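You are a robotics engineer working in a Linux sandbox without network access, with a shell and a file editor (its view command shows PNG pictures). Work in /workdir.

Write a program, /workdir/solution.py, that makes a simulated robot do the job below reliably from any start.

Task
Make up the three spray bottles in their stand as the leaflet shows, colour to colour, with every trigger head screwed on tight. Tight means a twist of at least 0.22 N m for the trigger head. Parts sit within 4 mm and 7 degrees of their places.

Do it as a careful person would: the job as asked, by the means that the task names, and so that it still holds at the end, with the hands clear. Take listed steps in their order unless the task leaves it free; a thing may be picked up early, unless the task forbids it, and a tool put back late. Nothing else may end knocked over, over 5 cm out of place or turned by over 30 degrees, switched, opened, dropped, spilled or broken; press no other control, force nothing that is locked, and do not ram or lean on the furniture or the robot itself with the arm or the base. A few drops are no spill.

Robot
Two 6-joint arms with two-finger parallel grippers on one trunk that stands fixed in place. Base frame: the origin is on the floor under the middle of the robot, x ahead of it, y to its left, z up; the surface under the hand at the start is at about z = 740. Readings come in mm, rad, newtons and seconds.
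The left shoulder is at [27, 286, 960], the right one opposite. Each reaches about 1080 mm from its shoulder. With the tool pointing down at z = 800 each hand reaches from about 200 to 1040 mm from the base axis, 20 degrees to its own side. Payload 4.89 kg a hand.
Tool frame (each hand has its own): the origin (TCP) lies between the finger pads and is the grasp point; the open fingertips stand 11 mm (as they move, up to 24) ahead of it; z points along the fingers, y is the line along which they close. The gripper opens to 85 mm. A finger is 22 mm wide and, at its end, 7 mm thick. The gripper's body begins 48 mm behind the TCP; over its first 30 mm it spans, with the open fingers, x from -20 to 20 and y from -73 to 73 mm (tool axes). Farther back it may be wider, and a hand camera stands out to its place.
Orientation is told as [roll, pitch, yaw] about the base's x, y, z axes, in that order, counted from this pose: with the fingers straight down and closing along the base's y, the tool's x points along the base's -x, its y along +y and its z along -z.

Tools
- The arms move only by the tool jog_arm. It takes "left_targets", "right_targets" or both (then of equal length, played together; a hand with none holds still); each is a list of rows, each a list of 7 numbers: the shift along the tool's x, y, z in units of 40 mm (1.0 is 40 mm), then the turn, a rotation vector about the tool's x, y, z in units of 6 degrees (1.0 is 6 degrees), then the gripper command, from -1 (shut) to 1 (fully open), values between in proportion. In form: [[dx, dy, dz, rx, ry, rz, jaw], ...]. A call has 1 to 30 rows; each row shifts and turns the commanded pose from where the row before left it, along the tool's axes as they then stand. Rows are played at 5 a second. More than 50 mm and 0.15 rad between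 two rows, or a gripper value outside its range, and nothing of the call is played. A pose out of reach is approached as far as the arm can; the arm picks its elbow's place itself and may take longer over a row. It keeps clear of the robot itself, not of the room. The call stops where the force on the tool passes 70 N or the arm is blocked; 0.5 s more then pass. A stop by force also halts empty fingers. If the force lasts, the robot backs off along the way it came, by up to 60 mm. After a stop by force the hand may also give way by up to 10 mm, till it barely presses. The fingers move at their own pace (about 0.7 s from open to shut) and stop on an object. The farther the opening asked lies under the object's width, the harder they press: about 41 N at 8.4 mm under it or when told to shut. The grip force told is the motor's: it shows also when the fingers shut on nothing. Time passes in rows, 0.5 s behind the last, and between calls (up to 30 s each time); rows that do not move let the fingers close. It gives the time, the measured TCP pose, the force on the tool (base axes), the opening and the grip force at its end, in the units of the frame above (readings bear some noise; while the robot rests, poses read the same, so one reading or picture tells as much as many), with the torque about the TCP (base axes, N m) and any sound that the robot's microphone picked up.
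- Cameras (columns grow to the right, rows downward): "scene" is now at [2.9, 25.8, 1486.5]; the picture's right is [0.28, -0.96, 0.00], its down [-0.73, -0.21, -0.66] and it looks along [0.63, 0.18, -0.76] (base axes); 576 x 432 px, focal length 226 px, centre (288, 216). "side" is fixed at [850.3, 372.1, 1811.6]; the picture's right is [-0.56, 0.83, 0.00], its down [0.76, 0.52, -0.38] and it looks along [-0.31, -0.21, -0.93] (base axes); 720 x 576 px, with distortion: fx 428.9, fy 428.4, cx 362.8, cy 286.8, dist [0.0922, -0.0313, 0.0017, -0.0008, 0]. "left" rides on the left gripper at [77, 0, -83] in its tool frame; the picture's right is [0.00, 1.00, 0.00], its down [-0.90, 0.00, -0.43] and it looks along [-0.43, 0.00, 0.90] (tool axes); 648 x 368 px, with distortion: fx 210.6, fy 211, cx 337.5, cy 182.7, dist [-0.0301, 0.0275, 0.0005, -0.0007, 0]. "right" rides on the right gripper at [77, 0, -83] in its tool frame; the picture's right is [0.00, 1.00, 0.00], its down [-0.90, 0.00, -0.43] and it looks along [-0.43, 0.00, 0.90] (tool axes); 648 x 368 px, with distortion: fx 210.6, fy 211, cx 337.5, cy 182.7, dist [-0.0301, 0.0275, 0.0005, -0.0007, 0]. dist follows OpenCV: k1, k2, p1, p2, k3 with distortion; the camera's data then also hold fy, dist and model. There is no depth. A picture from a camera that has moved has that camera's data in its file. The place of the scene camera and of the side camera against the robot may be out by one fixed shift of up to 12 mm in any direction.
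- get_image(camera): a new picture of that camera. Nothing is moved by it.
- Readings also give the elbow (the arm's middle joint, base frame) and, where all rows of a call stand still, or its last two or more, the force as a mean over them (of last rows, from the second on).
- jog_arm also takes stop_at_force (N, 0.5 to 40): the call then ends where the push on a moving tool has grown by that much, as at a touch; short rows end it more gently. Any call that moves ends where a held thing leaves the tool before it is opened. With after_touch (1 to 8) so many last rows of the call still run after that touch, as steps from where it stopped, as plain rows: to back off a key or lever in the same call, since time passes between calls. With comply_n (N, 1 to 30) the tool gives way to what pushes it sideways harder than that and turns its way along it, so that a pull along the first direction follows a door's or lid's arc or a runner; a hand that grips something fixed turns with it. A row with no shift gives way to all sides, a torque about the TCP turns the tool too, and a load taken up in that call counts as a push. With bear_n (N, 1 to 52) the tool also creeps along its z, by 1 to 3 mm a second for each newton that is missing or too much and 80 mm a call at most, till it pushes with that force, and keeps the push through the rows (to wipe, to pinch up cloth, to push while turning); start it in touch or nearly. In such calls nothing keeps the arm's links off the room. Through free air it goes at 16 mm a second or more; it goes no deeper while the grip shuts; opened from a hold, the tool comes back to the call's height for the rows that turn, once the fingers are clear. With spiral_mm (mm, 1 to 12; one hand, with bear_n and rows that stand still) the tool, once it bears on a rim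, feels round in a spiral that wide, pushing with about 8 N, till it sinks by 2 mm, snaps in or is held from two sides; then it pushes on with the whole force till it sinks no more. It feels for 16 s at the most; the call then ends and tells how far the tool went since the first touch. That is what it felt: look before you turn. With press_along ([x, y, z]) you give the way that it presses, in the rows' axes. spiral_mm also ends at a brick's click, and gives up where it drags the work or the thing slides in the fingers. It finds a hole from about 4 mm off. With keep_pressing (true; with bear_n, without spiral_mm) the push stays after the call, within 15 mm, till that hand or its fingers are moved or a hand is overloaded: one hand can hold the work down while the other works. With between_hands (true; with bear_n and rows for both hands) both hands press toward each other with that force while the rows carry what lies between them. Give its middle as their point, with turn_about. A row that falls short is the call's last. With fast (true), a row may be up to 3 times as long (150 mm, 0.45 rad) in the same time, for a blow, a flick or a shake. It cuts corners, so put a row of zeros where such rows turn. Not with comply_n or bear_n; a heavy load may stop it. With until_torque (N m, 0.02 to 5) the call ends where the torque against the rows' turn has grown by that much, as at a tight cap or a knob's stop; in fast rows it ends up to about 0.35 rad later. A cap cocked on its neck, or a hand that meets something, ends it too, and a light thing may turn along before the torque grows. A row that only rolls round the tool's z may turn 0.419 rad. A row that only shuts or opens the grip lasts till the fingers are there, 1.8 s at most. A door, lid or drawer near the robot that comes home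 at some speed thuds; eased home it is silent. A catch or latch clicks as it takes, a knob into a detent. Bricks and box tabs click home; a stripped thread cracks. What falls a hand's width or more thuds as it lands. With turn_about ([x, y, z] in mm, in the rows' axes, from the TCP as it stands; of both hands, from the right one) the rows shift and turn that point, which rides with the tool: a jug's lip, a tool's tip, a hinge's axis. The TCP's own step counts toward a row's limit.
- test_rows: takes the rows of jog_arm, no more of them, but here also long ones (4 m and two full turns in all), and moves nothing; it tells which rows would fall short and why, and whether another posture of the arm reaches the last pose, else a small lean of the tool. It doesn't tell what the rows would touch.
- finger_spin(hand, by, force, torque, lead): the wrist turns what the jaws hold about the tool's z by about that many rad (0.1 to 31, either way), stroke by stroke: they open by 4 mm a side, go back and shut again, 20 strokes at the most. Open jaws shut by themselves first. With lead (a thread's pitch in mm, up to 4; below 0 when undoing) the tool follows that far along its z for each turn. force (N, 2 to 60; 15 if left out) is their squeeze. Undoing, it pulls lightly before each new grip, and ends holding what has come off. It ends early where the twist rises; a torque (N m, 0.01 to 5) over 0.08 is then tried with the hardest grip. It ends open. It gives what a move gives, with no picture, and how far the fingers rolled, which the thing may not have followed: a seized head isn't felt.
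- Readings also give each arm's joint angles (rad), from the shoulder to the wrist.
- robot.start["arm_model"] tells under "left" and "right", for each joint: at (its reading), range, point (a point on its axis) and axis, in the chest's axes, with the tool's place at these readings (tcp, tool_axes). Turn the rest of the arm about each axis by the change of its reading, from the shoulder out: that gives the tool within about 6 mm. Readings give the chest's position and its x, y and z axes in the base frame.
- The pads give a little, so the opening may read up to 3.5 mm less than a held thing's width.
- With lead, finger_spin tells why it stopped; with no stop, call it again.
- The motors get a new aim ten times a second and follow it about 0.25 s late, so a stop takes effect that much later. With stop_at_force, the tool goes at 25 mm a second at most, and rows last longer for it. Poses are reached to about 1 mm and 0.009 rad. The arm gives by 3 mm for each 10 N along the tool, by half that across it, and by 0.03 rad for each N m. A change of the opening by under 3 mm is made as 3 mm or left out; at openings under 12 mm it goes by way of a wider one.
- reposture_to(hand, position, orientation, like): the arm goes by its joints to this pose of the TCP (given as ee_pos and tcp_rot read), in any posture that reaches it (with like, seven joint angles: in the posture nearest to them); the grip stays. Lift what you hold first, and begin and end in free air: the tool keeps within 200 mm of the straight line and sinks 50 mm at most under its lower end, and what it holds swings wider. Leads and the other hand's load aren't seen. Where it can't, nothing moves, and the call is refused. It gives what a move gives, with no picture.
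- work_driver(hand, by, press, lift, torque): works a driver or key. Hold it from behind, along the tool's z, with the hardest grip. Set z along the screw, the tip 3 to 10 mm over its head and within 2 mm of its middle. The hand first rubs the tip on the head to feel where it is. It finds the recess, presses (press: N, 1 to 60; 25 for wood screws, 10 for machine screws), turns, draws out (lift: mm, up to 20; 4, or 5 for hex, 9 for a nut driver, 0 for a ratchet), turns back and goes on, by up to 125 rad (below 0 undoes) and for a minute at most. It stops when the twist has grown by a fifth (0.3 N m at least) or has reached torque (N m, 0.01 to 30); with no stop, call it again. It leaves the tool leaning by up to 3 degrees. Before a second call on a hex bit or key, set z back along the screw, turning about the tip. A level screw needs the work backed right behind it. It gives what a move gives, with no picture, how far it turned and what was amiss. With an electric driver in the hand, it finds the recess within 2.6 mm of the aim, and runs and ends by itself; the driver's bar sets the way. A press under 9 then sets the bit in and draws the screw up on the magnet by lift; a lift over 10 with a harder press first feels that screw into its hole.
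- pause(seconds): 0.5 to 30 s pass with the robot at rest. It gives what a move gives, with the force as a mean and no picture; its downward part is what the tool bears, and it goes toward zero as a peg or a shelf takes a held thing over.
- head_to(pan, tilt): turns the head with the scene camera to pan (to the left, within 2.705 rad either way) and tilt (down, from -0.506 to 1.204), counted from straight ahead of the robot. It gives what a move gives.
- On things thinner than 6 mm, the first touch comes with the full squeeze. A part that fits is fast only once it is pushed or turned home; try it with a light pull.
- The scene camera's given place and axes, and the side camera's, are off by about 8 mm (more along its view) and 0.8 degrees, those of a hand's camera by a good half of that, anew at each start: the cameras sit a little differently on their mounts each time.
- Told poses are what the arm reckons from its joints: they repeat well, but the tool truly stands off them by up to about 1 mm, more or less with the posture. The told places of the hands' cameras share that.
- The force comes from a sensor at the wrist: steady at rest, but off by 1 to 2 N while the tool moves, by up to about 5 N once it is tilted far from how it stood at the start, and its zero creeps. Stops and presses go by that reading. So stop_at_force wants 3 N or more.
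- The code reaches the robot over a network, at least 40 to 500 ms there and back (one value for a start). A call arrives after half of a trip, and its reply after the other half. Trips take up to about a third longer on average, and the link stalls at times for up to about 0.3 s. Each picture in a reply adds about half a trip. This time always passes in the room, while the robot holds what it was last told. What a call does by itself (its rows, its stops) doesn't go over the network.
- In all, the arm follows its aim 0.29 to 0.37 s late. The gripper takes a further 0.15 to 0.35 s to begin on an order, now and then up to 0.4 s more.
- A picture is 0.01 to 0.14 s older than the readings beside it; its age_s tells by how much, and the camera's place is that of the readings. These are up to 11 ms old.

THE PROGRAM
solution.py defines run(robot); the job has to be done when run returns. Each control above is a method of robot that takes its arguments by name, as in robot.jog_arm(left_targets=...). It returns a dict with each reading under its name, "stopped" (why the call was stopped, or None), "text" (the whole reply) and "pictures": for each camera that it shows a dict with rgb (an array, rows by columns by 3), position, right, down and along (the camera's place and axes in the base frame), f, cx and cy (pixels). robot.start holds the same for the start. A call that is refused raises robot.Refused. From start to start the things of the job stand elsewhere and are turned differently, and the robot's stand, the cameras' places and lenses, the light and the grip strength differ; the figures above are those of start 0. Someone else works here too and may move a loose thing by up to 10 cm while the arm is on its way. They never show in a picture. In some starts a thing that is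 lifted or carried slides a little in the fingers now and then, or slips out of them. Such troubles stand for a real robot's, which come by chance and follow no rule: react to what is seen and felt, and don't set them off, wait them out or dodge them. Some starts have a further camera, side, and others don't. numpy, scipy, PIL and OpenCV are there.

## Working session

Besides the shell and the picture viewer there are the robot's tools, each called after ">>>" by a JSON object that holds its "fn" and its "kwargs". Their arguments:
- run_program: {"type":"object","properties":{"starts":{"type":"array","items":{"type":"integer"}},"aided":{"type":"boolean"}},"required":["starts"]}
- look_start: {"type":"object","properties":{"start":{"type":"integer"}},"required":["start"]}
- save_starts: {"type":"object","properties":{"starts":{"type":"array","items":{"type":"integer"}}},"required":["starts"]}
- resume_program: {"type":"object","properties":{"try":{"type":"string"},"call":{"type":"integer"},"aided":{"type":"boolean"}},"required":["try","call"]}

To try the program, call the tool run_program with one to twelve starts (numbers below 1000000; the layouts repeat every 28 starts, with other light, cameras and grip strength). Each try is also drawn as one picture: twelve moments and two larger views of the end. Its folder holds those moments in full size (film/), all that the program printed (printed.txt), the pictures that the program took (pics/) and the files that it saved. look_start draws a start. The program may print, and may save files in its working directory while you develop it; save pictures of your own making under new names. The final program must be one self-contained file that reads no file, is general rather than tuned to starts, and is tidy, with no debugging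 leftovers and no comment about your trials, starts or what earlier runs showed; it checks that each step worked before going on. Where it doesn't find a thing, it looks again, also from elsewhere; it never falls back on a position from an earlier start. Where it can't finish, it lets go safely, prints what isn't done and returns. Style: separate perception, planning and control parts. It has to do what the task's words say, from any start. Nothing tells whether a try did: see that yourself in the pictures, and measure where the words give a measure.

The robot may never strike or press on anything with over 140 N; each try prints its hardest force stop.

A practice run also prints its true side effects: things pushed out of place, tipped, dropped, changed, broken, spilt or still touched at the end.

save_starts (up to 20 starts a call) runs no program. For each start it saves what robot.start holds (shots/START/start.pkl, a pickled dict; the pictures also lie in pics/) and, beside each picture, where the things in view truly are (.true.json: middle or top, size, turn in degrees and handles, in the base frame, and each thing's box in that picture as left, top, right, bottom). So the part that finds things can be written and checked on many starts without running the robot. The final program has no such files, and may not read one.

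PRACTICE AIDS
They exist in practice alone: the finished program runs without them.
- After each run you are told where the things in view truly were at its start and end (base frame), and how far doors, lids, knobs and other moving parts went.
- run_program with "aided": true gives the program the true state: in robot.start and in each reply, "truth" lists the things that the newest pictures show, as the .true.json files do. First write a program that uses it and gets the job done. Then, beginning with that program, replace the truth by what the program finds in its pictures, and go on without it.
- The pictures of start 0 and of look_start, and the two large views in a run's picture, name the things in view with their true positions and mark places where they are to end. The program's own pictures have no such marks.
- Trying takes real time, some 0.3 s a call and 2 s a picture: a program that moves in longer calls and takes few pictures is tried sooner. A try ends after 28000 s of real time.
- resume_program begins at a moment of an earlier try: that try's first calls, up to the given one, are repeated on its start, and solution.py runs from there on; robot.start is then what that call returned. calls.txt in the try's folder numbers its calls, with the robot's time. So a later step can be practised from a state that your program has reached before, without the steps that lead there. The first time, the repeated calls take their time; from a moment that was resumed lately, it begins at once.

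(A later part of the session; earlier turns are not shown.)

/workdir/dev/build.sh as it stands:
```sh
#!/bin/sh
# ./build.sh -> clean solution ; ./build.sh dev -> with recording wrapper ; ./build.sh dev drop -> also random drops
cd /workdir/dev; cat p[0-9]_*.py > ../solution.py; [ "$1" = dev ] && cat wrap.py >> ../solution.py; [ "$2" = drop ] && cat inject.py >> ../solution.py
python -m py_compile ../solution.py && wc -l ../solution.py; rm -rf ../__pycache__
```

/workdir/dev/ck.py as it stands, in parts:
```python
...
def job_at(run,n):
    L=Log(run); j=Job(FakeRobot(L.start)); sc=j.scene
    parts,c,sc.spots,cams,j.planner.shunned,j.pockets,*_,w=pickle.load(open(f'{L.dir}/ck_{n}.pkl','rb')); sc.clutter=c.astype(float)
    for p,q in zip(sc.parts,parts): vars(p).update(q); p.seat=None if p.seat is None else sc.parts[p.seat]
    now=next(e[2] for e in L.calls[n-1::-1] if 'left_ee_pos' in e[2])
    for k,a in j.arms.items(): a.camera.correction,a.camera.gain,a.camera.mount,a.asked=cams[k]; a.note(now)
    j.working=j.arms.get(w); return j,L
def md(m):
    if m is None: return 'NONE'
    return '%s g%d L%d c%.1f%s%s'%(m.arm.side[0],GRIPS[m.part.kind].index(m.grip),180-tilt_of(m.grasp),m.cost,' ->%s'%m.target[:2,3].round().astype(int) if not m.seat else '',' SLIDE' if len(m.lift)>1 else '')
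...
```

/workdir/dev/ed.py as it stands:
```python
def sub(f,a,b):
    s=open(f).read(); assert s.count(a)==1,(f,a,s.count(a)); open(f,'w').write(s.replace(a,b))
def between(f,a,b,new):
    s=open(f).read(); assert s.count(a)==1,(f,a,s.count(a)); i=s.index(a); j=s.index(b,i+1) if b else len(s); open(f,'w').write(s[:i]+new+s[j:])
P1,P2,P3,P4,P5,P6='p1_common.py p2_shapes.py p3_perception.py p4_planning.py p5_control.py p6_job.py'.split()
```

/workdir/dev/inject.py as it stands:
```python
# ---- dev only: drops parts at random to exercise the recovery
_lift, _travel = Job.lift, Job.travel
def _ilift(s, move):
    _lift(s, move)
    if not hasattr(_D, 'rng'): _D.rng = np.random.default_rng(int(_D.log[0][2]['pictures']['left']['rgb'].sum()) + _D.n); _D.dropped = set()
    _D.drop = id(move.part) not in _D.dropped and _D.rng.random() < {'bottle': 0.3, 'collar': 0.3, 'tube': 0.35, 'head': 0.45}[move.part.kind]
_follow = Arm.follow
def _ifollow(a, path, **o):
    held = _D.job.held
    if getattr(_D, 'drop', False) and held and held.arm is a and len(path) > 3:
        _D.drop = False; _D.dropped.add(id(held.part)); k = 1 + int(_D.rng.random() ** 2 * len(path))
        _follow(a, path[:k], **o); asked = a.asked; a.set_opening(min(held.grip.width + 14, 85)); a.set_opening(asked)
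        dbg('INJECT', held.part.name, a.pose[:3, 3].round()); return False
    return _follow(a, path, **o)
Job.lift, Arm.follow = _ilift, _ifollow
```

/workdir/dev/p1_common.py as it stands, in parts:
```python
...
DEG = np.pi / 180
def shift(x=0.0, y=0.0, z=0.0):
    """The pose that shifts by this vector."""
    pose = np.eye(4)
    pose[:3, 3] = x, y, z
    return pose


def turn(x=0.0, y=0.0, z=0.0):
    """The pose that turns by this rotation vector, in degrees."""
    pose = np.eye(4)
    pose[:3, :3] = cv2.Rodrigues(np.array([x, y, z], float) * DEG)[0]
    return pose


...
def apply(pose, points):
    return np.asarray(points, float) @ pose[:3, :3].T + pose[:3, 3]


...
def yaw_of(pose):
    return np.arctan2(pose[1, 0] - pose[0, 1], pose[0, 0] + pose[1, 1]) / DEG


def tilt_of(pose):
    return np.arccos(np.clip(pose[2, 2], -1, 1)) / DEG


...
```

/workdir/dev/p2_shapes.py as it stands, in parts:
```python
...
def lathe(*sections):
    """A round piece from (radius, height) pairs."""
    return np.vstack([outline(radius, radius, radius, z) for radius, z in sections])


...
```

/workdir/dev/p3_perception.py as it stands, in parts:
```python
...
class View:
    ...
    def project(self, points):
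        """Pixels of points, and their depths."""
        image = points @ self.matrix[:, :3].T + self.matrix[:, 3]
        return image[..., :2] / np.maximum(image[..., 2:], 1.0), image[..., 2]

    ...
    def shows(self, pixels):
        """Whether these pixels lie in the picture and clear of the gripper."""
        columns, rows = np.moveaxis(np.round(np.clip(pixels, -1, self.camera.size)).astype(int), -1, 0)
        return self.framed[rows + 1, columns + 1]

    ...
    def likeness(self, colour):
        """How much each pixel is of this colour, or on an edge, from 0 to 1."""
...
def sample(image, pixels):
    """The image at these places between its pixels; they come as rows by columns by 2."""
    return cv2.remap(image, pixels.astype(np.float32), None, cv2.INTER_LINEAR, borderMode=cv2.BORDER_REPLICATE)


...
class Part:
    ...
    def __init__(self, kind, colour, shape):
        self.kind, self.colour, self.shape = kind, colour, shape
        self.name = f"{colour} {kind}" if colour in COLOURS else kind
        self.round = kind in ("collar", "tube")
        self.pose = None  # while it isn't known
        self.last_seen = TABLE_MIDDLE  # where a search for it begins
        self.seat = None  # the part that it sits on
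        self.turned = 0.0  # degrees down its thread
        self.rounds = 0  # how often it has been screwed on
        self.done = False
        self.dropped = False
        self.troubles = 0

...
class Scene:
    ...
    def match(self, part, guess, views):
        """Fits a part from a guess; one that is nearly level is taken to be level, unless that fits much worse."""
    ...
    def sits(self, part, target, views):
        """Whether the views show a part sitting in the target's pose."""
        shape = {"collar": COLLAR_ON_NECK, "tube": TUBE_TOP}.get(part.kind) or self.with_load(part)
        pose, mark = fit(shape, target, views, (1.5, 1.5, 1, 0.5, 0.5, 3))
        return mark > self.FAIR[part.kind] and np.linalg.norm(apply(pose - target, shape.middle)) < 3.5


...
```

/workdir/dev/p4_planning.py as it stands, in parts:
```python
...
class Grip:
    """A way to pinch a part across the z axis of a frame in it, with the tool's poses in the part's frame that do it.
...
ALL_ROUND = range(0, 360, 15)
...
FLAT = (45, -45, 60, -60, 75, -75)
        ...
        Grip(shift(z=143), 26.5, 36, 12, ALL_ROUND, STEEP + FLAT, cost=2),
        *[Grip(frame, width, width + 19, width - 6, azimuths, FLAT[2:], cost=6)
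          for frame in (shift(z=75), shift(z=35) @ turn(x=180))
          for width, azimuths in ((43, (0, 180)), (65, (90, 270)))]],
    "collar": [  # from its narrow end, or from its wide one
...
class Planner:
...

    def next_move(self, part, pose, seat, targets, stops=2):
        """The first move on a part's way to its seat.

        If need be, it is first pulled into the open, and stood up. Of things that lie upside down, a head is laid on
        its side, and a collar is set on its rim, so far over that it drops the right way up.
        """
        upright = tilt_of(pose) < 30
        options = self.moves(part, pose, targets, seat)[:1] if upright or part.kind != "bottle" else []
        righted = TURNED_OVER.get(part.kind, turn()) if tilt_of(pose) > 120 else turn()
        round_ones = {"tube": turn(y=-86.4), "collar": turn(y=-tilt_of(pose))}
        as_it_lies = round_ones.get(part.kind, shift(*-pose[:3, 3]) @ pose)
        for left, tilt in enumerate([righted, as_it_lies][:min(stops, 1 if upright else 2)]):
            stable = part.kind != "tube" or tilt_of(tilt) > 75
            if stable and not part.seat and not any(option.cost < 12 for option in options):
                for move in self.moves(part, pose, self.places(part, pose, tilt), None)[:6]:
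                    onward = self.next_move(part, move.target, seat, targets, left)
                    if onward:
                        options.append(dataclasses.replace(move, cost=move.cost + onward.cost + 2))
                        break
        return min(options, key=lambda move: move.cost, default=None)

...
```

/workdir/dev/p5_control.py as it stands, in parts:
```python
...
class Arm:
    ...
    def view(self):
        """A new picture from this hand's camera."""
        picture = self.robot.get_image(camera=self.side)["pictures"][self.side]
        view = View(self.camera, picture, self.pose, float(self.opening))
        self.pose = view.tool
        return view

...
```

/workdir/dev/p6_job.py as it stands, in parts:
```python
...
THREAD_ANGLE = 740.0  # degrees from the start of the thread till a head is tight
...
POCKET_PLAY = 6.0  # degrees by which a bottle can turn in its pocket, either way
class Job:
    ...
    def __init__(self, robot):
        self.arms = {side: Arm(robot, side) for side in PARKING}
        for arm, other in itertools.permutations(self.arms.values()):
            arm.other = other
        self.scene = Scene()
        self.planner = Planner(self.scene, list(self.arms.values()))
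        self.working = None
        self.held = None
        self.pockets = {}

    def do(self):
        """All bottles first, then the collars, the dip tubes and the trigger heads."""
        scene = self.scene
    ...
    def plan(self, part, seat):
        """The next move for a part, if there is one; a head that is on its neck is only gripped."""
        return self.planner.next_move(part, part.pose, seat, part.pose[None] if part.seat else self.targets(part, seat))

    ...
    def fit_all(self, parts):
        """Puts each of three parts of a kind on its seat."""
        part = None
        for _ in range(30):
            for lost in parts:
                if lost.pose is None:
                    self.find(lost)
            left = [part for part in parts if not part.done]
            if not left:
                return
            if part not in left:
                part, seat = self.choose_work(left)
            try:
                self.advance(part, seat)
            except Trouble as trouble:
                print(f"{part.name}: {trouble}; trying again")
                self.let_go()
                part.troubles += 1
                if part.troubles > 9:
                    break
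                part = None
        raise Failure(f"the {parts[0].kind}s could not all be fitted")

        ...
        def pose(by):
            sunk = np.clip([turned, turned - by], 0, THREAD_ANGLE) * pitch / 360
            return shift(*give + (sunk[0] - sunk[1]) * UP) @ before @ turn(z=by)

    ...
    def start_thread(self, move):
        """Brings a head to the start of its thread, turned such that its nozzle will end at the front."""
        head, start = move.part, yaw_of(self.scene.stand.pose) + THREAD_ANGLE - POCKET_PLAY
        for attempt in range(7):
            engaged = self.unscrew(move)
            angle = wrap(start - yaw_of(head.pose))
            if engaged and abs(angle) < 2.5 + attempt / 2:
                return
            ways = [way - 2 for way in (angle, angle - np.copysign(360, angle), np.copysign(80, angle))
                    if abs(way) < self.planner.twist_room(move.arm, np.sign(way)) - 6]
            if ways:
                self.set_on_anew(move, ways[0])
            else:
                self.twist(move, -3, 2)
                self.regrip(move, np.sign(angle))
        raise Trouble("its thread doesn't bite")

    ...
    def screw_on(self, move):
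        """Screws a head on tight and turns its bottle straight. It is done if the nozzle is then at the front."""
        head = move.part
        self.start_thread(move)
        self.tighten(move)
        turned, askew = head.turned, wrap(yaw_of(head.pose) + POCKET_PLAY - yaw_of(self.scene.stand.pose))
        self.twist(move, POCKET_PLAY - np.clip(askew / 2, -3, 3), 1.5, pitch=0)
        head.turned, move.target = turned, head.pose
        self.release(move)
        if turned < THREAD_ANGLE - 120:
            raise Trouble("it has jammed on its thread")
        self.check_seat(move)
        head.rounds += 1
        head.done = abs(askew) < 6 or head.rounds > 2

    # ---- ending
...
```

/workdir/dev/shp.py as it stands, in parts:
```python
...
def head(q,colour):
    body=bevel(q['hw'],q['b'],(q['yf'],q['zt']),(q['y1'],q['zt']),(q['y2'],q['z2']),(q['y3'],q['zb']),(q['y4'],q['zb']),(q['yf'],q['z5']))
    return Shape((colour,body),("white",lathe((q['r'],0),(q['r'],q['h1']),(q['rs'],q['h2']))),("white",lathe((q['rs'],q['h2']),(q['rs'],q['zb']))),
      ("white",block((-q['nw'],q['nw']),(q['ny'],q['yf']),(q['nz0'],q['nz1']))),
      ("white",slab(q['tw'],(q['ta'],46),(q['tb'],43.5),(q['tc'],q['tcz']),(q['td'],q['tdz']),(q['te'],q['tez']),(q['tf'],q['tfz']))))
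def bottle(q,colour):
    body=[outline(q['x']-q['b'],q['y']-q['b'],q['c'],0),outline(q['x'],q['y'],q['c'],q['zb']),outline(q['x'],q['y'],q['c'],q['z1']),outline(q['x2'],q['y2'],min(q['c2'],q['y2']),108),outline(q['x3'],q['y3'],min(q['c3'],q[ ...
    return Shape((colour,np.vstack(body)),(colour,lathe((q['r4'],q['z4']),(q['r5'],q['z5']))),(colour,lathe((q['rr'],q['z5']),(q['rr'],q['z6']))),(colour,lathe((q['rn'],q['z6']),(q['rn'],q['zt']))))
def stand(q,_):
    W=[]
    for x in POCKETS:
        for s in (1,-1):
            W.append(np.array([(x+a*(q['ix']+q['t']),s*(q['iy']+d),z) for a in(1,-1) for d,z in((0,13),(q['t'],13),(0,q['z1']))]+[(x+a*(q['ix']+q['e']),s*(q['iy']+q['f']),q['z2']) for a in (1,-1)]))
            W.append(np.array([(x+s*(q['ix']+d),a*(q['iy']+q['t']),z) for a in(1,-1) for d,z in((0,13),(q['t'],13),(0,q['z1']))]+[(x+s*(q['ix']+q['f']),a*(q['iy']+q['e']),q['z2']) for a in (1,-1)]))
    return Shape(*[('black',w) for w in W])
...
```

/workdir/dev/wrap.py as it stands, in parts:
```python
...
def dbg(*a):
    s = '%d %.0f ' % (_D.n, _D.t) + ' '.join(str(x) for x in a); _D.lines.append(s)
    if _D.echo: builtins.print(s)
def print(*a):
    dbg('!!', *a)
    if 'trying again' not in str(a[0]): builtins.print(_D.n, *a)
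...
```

View /workdir/dev/m.png

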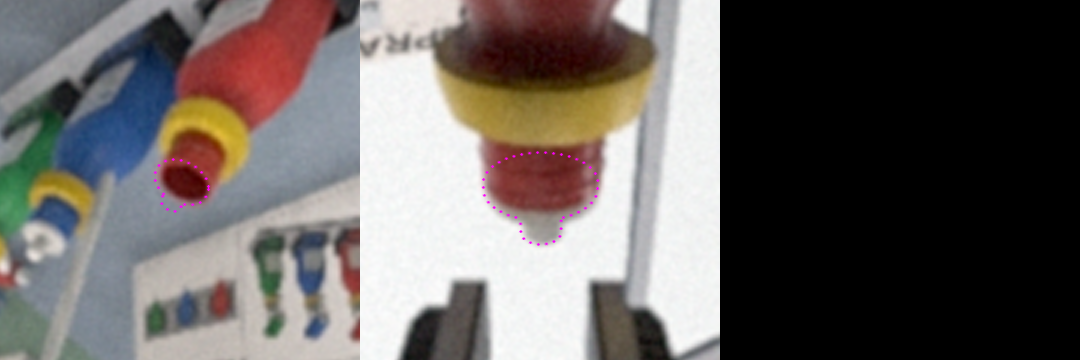

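```bash
cd /workdir; awk '$1>=290 && $1<=560' runs/044_start1023/dbg.txt | grep "close stand\|INJECT\|!!" | cut -c1-130; awk '$1>=230 && $1<=330' runs/044_start9/dbg.txt | grep "close stand\|INJECT\|!!" | cut -c1-130; cd dev; cat > edit9.py <<'E'
from ed import *
sub(P3, '''        return mark > self.FAIR[part.kind] and np.linalg.norm(apply(pose - target, shape.middle)) < 3.5
''', '''        if part.kind == "tube" and not any(self.plugged(pose, view) for view in views):
            return False
        return mark > self.FAIR[part.kind] and np.linalg.norm(apply(pose - target, shape.middle)) < 3.5

    @staticmethod
    def plugged(pose, view):
        """Whether the view shows the white top of a tube in this pose, and not the open mouth of a bottle."""
        pixels = view.project(apply(pose, lathe((7.5, 161.3))))[0]
        return np.median(sample(view.likeness("white"), pixels[None]) * view.shows(pixels)) > 0.3
''')
sub(P4, '''        *[Grip(frame, width, width + 19, width - 6, azimuths, FLAT[2:], cost=6)
          for frame in (shift(z=75), shift(z=35) @ turn(x=180))
''', '''        Grip(shift(z=153), 26.5, 38, 12, ALL_ROUND, (90, -90, 105, -105, 118, -118), cost=5, seating=False),
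        *[Grip(frame, width, width + 19, width - 6, azimuths, FLAT[2:], cost=6)
          for frame in (shift(z=75), shift(z=35) @ turn(x=180), shift(z=98) @ turn(x=180))
''')
sub(P3, '''        self.rounds = 0  # how often it has been screwed on
''', '''        self.threads = []  # after how many degrees it was tight, each time
''')
sub(P6, '''        head, start = move.part, yaw_of(self.scene.stand.pose) + THREAD_ANGLE - POCKET_PLAY
''', '''        head = move.part
        start = yaw_of(self.scene.stand.pose) + [THREAD_ANGLE, *head.threads][-1] - POCKET_PLAY
''')
sub(P6, '''        head.rounds += 1
        head.done = abs(askew) < 6 or head.rounds > 2
''', '''        head.threads.append(turned)
        head.done = abs(askew) < 6 or len(head.threads) > 2
        if head.done and abs(askew) >= 6:
            self.faults.append(f"turning the nozzle of the {head.name} to the front")
''')
sub(P6, '''        """Screws a head on tight and turns its bottle straight. It is done if the nozzle is then at the front."""
''', '''        """Screws a head on tight and turns its bottle straight; if the nozzle isn't at the front, it is done anew."""
''')
sub(P6, '''        self.pockets = {}

''', '''        self.pockets = {}
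        self.faults = []

''')
sub(P6, '''if not part.done]
        print("Not done''', '''if not part.done] + self.faults
        print("Not done''')
E
python edit9.py; ./build.sh dev; cat > q12.py <<'E'
from ck import *
j,L=job_at('044_start74',324); p=j.scene.bottles['blue']; t=time.time(); m=j.plan(p,j.scene.stand); print(md(m),tilt_of(m.target),time.time()-t)
E
OMP_NUM_THREADS=1 python q12.py;  echo "044_start74 324" > resume.txt
```

```text
296 488 INJECT stand [-63. -30.   0.] -8 room 103 collar
309 502 close stand False 0.02 0.02 (9 fits) [398.1 149.8 762.4] y13 t0 err [-62.9 -30.2  -0.6] (y21 t0)
316 512 close stand False 0.08 0.10 (13 fits) [398.1 149.8 762.4] y13 t0 err [-62.9 -30.2  -0.6] (y21 t0)
324 526 close stand False 0.11 0.11 (12 fits) [398.1 149.8 762.4] y13 t0 err [-62.9 -30.2  -0.6] (y21 t0)
331 538 close stand False 0.08 0.10 (13 fits) [398.1 149.8 762.4] y13 t0 err [-62.9 -30.2  -0.6] (y21 t0)
338 551 close stand False 0.09 0.17 (15 fits) [398.1 149.8 762.4] y13 t0 err [-62.9 -30.2  -0.6] (y21 t0)
338 551 !! collar: the stand can't be made out; trying again
381 627 close stand False 0.02 0.02 (9 fits) [398.1 149.8 762.4] y13 t0 err [-62.9 -30.2  -0.6] (y21 t0)
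388 637 close stand False 0.08 0.11 (13 fits) [398.1 149.8 762.4] y13 t0 err [-62.9 -30.2  -0.6] (y21 t0)
396 651 close stand False 0.11 0.12 (12 fits) [398.1 149.8 762.4] y13 t0 err [-62.9 -30.2  -0.6] (y21 t0)
404 665 close stand False 0.08 0.11 (13 fits) [398.1 149.8 762.4] y13 t0 err [-62.9 -30.2  -0.6] (y21 t0)
411 679 close stand False 0.05 0.17 (15 fits) [398.1 149.8 762.4] y13 t0 err [-62.9 -30.2  -0.6] (y21 t0)
411 679 !! collar: the stand can't be made out; trying again
454 757 close stand False 0.03 0.05 (11 fits) [398.1 149.8 762.4] y13 t0 err [-62.9 -30.2  -0.6] (y21 t0)
462 768 close stand False 0.08 0.11 (12 fits) [398.1 149.8 762.4] y13 t0 err [-62.9 -30.2  -0.6] (y21 t0)
470 782 close stand False 0.10 0.12 (13 fits) [398.1 149.8 762.4] y13 t0 err [-62.9 -30.2  -0.6] (y21 t0)
477 795 close stand False 0.08 0.11 (12 fits) [398.1 149.8 762.4] y13 t0 err [-62.9 -30.2  -0.6] (y21 t0)
485 810 close stand False 0.10 0.15 (15 fits) [398.1 149.8 762.4] y13 t0 err [-62.9 -30.2  -0.6] (y21 t0)
485 810 !! collar: the stand can't be made out; trying again
514 865 INJECT stand [ 35. -73.   0.] -6 room 19 collar
528 882 close stand False 0.00 0.36 (9 fits) [432.9  76.4 762.4] y8 t0 err [ -28.1 -103.6   -0.6] (y21 t0)
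535 892 close stand True 0.01 0.61 (9 fits) [461.  179.3 762.8] y21 t0 err [ 0.  -0.7 -0.2] (y21 t0)
237 385 INJECT stand [76. -3.  0.] -7 room 30 green bottle
250 403 close stand False 0.08 0.49 (9 fits) [716.5 156.  762.3] y-99 t0 err [74.5 -2.  -0.7] (y-91 t0)
257 411 close stand False 0.09 0.49 (9 fits) [716.5 156.  762.3] y-99 t0 err [74.5 -2.  -0.7] (y-91 t0)
264 418 close stand False 0.09 0.49 (9 fits) [716.5 156.  762.3] y-99 t0 err [74.5 -2.  -0.7] (y-91 t0)
271 424 close stand False 0.09 0.49 (9 fits) [716.5 156.  762.3] y-99 t0 err [74.5 -2.  -0.7] (y-91 t0)
278 436 close stand False 0.00 0.13 (9 fits) [716.5 156.  762.3] y-99 t0 err [74.5 -2.  -0.7] (y-91 t0)
278 436 !! green bottle: the stand can't be made out; trying again
2209 ../solution.py
l g2 L118 c22.1 ->[201  46] 116.05009599200093 5.585809230804443
```

```bash
cd /workdir; cat > dev/q13.py <<'E'
import glob,re,os
import numpy as np
seen=set()
for f in sorted(glob.glob('/workdir/runs/*/dbg.txt')):
    s=int(f.split('_start')[1].split('/')[0]); L=open(f).read().split('\n')
    for i,l in enumerate(L):
        m=re.match(r'(\d+) (\d+) +(still False|close .* False).*?\[([^\]]*)\].* err \[([^\]]*)\]',l)
        if m and 'stand' not in l:
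            e=np.array(m[5].split(),float)
            if 15<np.linalg.norm(e[:2])<120:
                kind=next((x for x in L[i:i+8] if '!!' in x),'')
                key=(s,kind.split('!!')[-1][:12])
                if key not in seen: seen.add(key); print(f.split('/')[3],m[2],m[3][:20],e,kind.split('!!')[-1][:40])
print(len({f.split('_start')[1].split('/')[0] for f in glob.glob('/workdir/runs/*/dbg.txt')}))
E
python dev/q13.py
```

```text
014_start1 830 close tube False [94.5  5.5 -2.7] 
019_start0 1479 still False [ 22.3 -69.3   1.6]  blue head: it has been moved; trying ag
019_start5 461 still False [ 39.7 -66.    7.6]  collar: it has been moved; trying again
019_start7 3251 close red head False [-27.1  13.5  -5.6]  red head: it isn't where it was; trying
022_start8 632 still False [ 9.1 77.1  0.9]  collar: it has been moved; trying again
023_start2 484 still False [-76.1  35.8   1.5]  collar: it has been moved; trying again
026_start54 1997 still False [-31.8 -86.8   1.1]  collar: it has been moved; trying again
030_start42 1074 still False [38.2 55.3 -0.3]  blue head: it has been moved; trying ag
036_start69 1377 still False [51.4 21.7 -0.3]  red head: it has been moved; trying aga
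036_start70 1313 still False [-11.2  79.1  -0.2]  blue head: it has been moved; trying ag
037_start71 646 still False [-46.4  -6.1   1.6]  collar: it has been moved; trying again
044_start1023 1692 still False [-78.4  60.7   4.9]  red head: it has been moved; trying aga
044_start1023 1702 close red head False [-78.4  60.7   4.9] 
59
```

```bash
cd /workdir/dev; cat > edit10.py <<'E'
from ed import *
sub(P4, '''        round_ones = {"tube": turn(y=-86.4), "collar": turn(y=-tilt_of(pose))}
        as_it_lies = round_ones.get(part.kind, shift(*-pose[:3, 3]) @ pose)
        for left, tilt in enumerate([righted, as_it_lies][:min(stops, 1 if upright else 2)]):
''', '''        for left, tilt in enumerate([righted, self.lying(part, pose)][:min(stops, 1 if upright else 2)]):
''')
sub(P4, '''    def next_move(self, part, pose, seat, targets, stops=2):
''', '''    @staticmethod
    def lying(part, pose):
        """The tilt with which a part that isn't upright is laid down elsewhere, much as it lies now."""
        if part.kind == "bottle":
            quarters = round(np.arctan2(-pose[2, 1], pose[2, 0]) / (90 * DEG))
            return turn(y=-90) @ turn(z=90 * quarters)
        round_ones = {"tube": turn(y=-86.4), "collar": turn(y=-tilt_of(pose))}
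        return round_ones.get(part.kind, shift(*-pose[:3, 3]) @ pose)

    def next_move(self, part, pose, seat, targets, stops=2):
''')
E
python edit10.py; ./build.sh dev; cat >> q12.py <<'E'
print(p.pose[2,:3], j.planner.lying(p,p.pose)[2,:3], apply(m.target,p.shape.middle), 180-tilt_of(m.target@m.grasp))
for a in (0,80,170,260): q=turn(z=33)@turn(y=100)@turn(z=a); print(q[2,:3], j.planner.lying(p,q)[2,:3])
E
OMP_NUM_THREADS=1 python q12.py
```

```text
2216 ../solution.py
l g2 L118 c14.0 ->[233 -46] 90.0 6.767333745956421
[-0.8  -0.41 -0.44] [-1. -0.  0.] [276.    28.   772.34] 51.36636821158481
[-0.98  0.   -0.17] [-1.  0.  0.]
[-0.17  0.97 -0.17] [0. 1. 0.]
[ 0.97  0.17 -0.17] [1. 0. 0.]
[ 0.17 -0.97 -0.17] [ 0. -1.  0.]
```

>>> {"fn": "resume_program", "kwargs": {"try": "044_start74", "call": 324, "aided": true}}

```text
start 74: the program ran to its end; ended at 907 s after 174 calls; force stops 0; side effects: none; picture: runs/045_start74/film.png
truly, at the start (base frame, mm): bottle stand middle [484.0, 121.0, 763.0], turned -97.0 degrees; washroom refill bottle middle [435.0, 455.0, 834.0], turned -90.0 degrees; warning collar middle [263.0, 558.0, 745.0], turned -47.0 degrees; dip tube middle [325.0, -249.0, 835.0], turned -91.0 degrees; glass refill bottle middle [300.0, 242.0, 826.0], turned 144.0 degrees; warning collar middle [273.0, 469.0, 751.0], turned -81.0 degrees; dip tube middle [420.0, -250.0, 835.0], turned -91.0 degrees; counter refill bottle middle [277.0, 137.0, 826.0], turned 51.0 degrees; warning collar middle [303.0, 386.0, 753.0], turned 23.0 degrees; dip tube middle [515.0, -251.0, 835.0], turned -91.0 degrees; trigger head middle [400.0, -326.0, 760.0], turned -31.0 degrees; trigger head middle [318.0, -98.0, 764.0], turned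 -22.0 degrees; trigger head middle [466.0, -202.0, 765.0], turned -180.0 degrees; cistern block box middle [560.0, -385.0, 781.0], turned -86.0 degrees; spray leaflet middle [758.0, 118.0, 873.0], turned -83.0 degrees; cistern block box middle [650.0, -380.0, 781.0], turned -96.0 degrees
truly, at the end (base frame, mm): bottle stand middle [484.0, 121.0, 763.0], turned -97.0 degrees; washroom refill bottle middle [499.0, 236.0, 839.0], turned -93.0 degrees; warning collar middle [263.0, 558.0, 745.0], turned -47.0 degrees; dip tube middle [325.0, -249.0, 835.0], turned -91.0 degrees; glass refill bottle middle [562.0, 181.0, 790.0], turned 54.0 degrees; warning collar middle [273.0, 469.0, 751.0], turned -81.0 degrees; dip tube middle [420.0, -250.0, 835.0], turned -91.0 degrees; counter refill bottle middle [470.0, 6.0, 839.0], turned 83.0 degrees; warning collar middle [303.0, 386.0, 753.0], turned 23.0 degrees; dip tube middle [515.0, -251.0, 835.0], turned -91.0 degrees; trigger head middle [400.0, -326.0, 760.0], turned -31.0 degrees; trigger head middle [318.0, -98.0, 764.0], turned -22.0 degrees; trigger head middle [466.0, -202.0, 765.0], turned -180.0 degrees; bleach ticket middle [486.0, 722.0, 771.0], turned -90.0 degrees; small floor cleaner bottle middle [616.0, 740.0, 829.0], turned -100.0 degrees; toilet cleaner ticket middle [534.0, 722.0, 771.0], turned -90.0 degrees
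truly, parts that move: yellow display tray left inner wall turns from 90 (shut) to 0 (open) degrees: 0 at the start, 0 to 0 on the way, 0 at the end; yellow display tray front wall turns from 90 (shut) to 0 (open) degrees: 0 at the start, 0 to 0 on the way, 0 at the end; yellow display tray right front ear turns from 90 (shut) to 0 (open) degrees: 0 at the start, 0 to 0 on the way, 0 at the end
496 Giving up: the bottles could not all be fitted
498 Not done: blue bottle, red head, blue head, green head, collar, collar, collar, tube, tube, tube
calls 498 robot s 907 real s 352
```

```bash
cd /workdir; cat runs/045_start74/dbg.txt | grep -v "CK\|twist" | cut -c1-170 | head -40
```

```text
334 553 close blue bottle True 0.75 [561.2 181.8 789.9] y-21 t116 err [-0.8  0.8 -0.1] (y54 t117)
339 566  still True 0.52 0.69 [561.8 181.8 790.9] y-20 t117 err [-0.2  0.8  0.9] (y54 t117)
342 573  still False 0.00 [561.8 181.8 790.9] y-20 t117 err [-0.2  0.8  0.9] (y54 t117)
343 575 !! blue bottle: it has been moved; trying again
351 588 close blue bottle True 0.75 [561.  181.9 789.9] y-21 t116 err [-1.   0.9 -0.1] (y54 t117)
356 600  still True 0.50 0.68 [561.5 182.  790.9] y-20 t117 err [-0.5  1.   0.9] (y54 t117)
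359 607  still False 0.00 [561.5 182.  790.9] y-20 t117 err [-0.5  1.   0.9] (y54 t117)
360 609 !! blue bottle: it has been moved; trying again
368 623 close blue bottle True 0.76 [561.  181.9 789.7] y-21 t116 err [-1.   0.9 -0.3] (y54 t117)
373 636  still True 0.53 0.69 [561.7 181.9 791. ] y-20 t117 err [-0.3  0.9  1. ] (y54 t117)
376 643  still False 0.00 [561.7 181.9 791. ] y-20 t117 err [-0.3  0.9  1. ] (y54 t117)
377 645 !! blue bottle: it has been moved; trying again
385 659 close blue bottle True 0.75 [561.1 182.  789.8] y-21 t116 err [-0.9  1.  -0.2] (y54 t117)
390 672  still True 0.50 0.69 [561.5 182.  790.6] y-20 t117 err [-0.5  1.   0.6] (y54 t117)
393 679  still False 0.00 [561.5 182.  790.6] y-20 t117 err [-0.5  1.   0.6] (y54 t117)
394 681 !! blue bottle: it has been moved; trying again
402 694 close blue bottle True 0.76 [561.  181.9 789.7] y-21 t116 err [-1.   0.9 -0.3] (y54 t117)
407 707  still True 0.51 0.69 [561.4 181.9 790.5] y-21 t117 err [-0.6  0.9  0.5] (y54 t117)
410 714  still False 0.00 [561.4 181.9 790.5] y-21 t117 err [-0.6  0.9  0.5] (y54 t117)
411 716 !! blue bottle: it has been moved; trying again
419 730 close blue bottle True 0.74 [560.8 181.9 789.6] y-21 t116 err [-1.2  0.9 -0.4] (y54 t117)
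424 743  still True 0.51 0.67 [561.5 181.9 790.6] y-20 t117 err [-0.5  0.9  0.6] (y54 t117)
427 750  still False 0.00 [561.5 181.9 790.6] y-20 t117 err [-0.5  0.9  0.6] (y54 t117)
428 752 !! blue bottle: it has been moved; trying again
436 768 close blue bottle True 0.75 [561.2 181.9 790.1] y-20 t116 err [-0.8  0.9  0.1] (y54 t117)
441 784  still True 0.55 0.70 [561.6 181.9 790.7] y-20 t117 err [-0.4  0.9  0.7] (y54 t117)
444 791  still False 0.00 [561.6 181.9 790.7] y-20 t117 err [-0.4  0.9  0.7] (y54 t117)
445 793 !! blue bottle: it has been moved; trying again
453 808 close blue bottle True 0.75 [561.2 181.8 789.6] y-21 t116 err [-0.8  0.8 -0.4] (y54 t117)
458 820  still True 0.53 0.68 [561.9 181.8 791.1] y-20 t117 err [-0.1  0.8  1.1] (y54 t117)
461 827  still False 0.00 [561.9 181.8 791.1] y-20 t117 err [-0.1  0.8  1.1] (y54 t117)
462 829 !! blue bottle: it has been moved; trying again
470 842 close blue bottle True 0.75 [561.3 181.9 790. ] y-21 t116 err [-0.7  0.9  0. ] (y54 t117)
475 856  still True 0.52 0.70 [561.6 181.9 790.7] y-20 t117 err [-0.4  0.9  0.7] (y54 t117)
478 863  still False 0.00 [561.6 181.9 790.7] y-20 t117 err [-0.4  0.9  0.7] (y54 t117)
479 865 !! blue bottle: it has been moved; trying again
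487 879 close blue bottle True 0.74 [561.1 182.1 790.1] y-21 t116 err [-0.9  1.1  0.1] (y54 t117)
492 893  still True 0.52 0.69 [561.6 182.  790.8] y-20 t117 err [-0.4  1.   0.8] (y54 t117)
495 900  still False 0.00 [561.6 182.  790.8] y-20 t117 err [-0.4  1.   0.8] (y54 t117)
496 902 !! blue bottle: it has been moved; trying again
```

```bash
cd /workdir/dev; wc -l p*.py; grep -n "still_there" -n p*.py; grep -n "def contour" -A32 p3_perception.py p2_shapes.py; cat resume.txt
```

```text
    93 p1_common.py
   136 p2_shapes.py
   677 p3_perception.py
   480 p4_planning.py
   136 p5_control.py
   588 p6_job.py
    38 pl.py
  2148 total
p3_perception.py:599:    def still_there(self, part, view, earlier):
p6_job.py:301:                if not self.scene.still_there(part, view, views):
p6_job.py:310:            if part.kind != "tube" and not self.scene.still_there(part, arm.view(), views):
p3_perception.py:167:def contour(shape, pose, view, spacing=2.0):
p3_perception.py-168-    """The borders of a thing's colours in a view: points in space, pixels, outward normals, colours."""
p3_perception.py-169-    corners = apply(pose, shape.vertices)
p3_perception.py-170-    pixels, depths = view.project(corners)
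p3_perception.py-171-    low, high = pixels.min(0) - 2, pixels.max(0) + 2
p3_perception.py-172-    if depths.min() < 15 or (high < 0).any() or (low > view.camera.size).any():
p3_perception.py-173-        return None
p3_perception.py-174-    zoom = min(4.0, 400 / (high - low).max())
p3_perception.py-175-    canvas = np.zeros(((high - low) * zoom + 2).astype(int)[::-1], np.uint8)
p3_perception.py-176-    codes = np.unique(shape.colours, return_inverse=True)[1] + 1
p3_perception.py-177-    sides = []
p3_perception.py-178-    for piece in np.argsort(-np.linalg.norm(apply(pose, shape.middles) - view.eye, axis=1)):
p3_perception.py-179-        if shape.colours[piece]:
p3_perception.py-180-            first, last = shape.starts[piece:piece + 2]
p3_perception.py-181-            hull = cv2.convexHull(pixels[first:last].astype(np.float32), returnPoints=False)[:, 0] + first
p3_perception.py-182-            cv2.fillConvexPoly(canvas, ((pixels[hull] - low) * zoom * 16).astype(np.int32), int(codes[piece]), shift=4)
p3_perception.py-183-            sides.append(np.stack([hull, np.roll(hull, -1), np.full(len(hull), piece)], 1))
p3_perception.py-184-    start, end, pieces = np.vstack(sides).T
p3_perception.py-185-    runs = pixels[end] - pixels[start]
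p3_perception.py-186-    lengths = np.cumsum(np.linalg.norm(runs, axis=1))
p3_perception.py-187-    stations = np.interp(np.arange(0.5, lengths[-1], spacing), np.r_[0, lengths], np.arange(len(lengths) + 1))
p3_perception.py-188-    side, share = stations.astype(int), stations[:, None] % 1
p3_perception.py-189-    points = corners[start[side]] * (1 - share) + corners[end[side]] * share
p3_perception.py-190-    spots, normals = view.project(points)[0], unit(runs[side, ::-1] * (1, -1))
p3_perception.py-191-
p3_perception.py-192-    def painted(offset):
p3_perception.py-193-        columns, rows = np.round((spots + offset * normals - low) * zoom).astype(int).T
p3_perception.py-194-        return canvas[rows, columns] == codes[pieces[side]]
p3_perception.py-195-
p3_perception.py-196-    colours = shape.colours[pieces[side]]
p3_perception.py-197-    seen = painted(-0.8) & ~painted(0.8) & ~painted(1.6) & view.shows(spots) & (colours != "hidden")
p3_perception.py-198-    return (points[seen], spots[seen], normals[seen], colours[seen]) if seen.sum() > 7 else None
p3_perception.py-199-
044_start74 324
```

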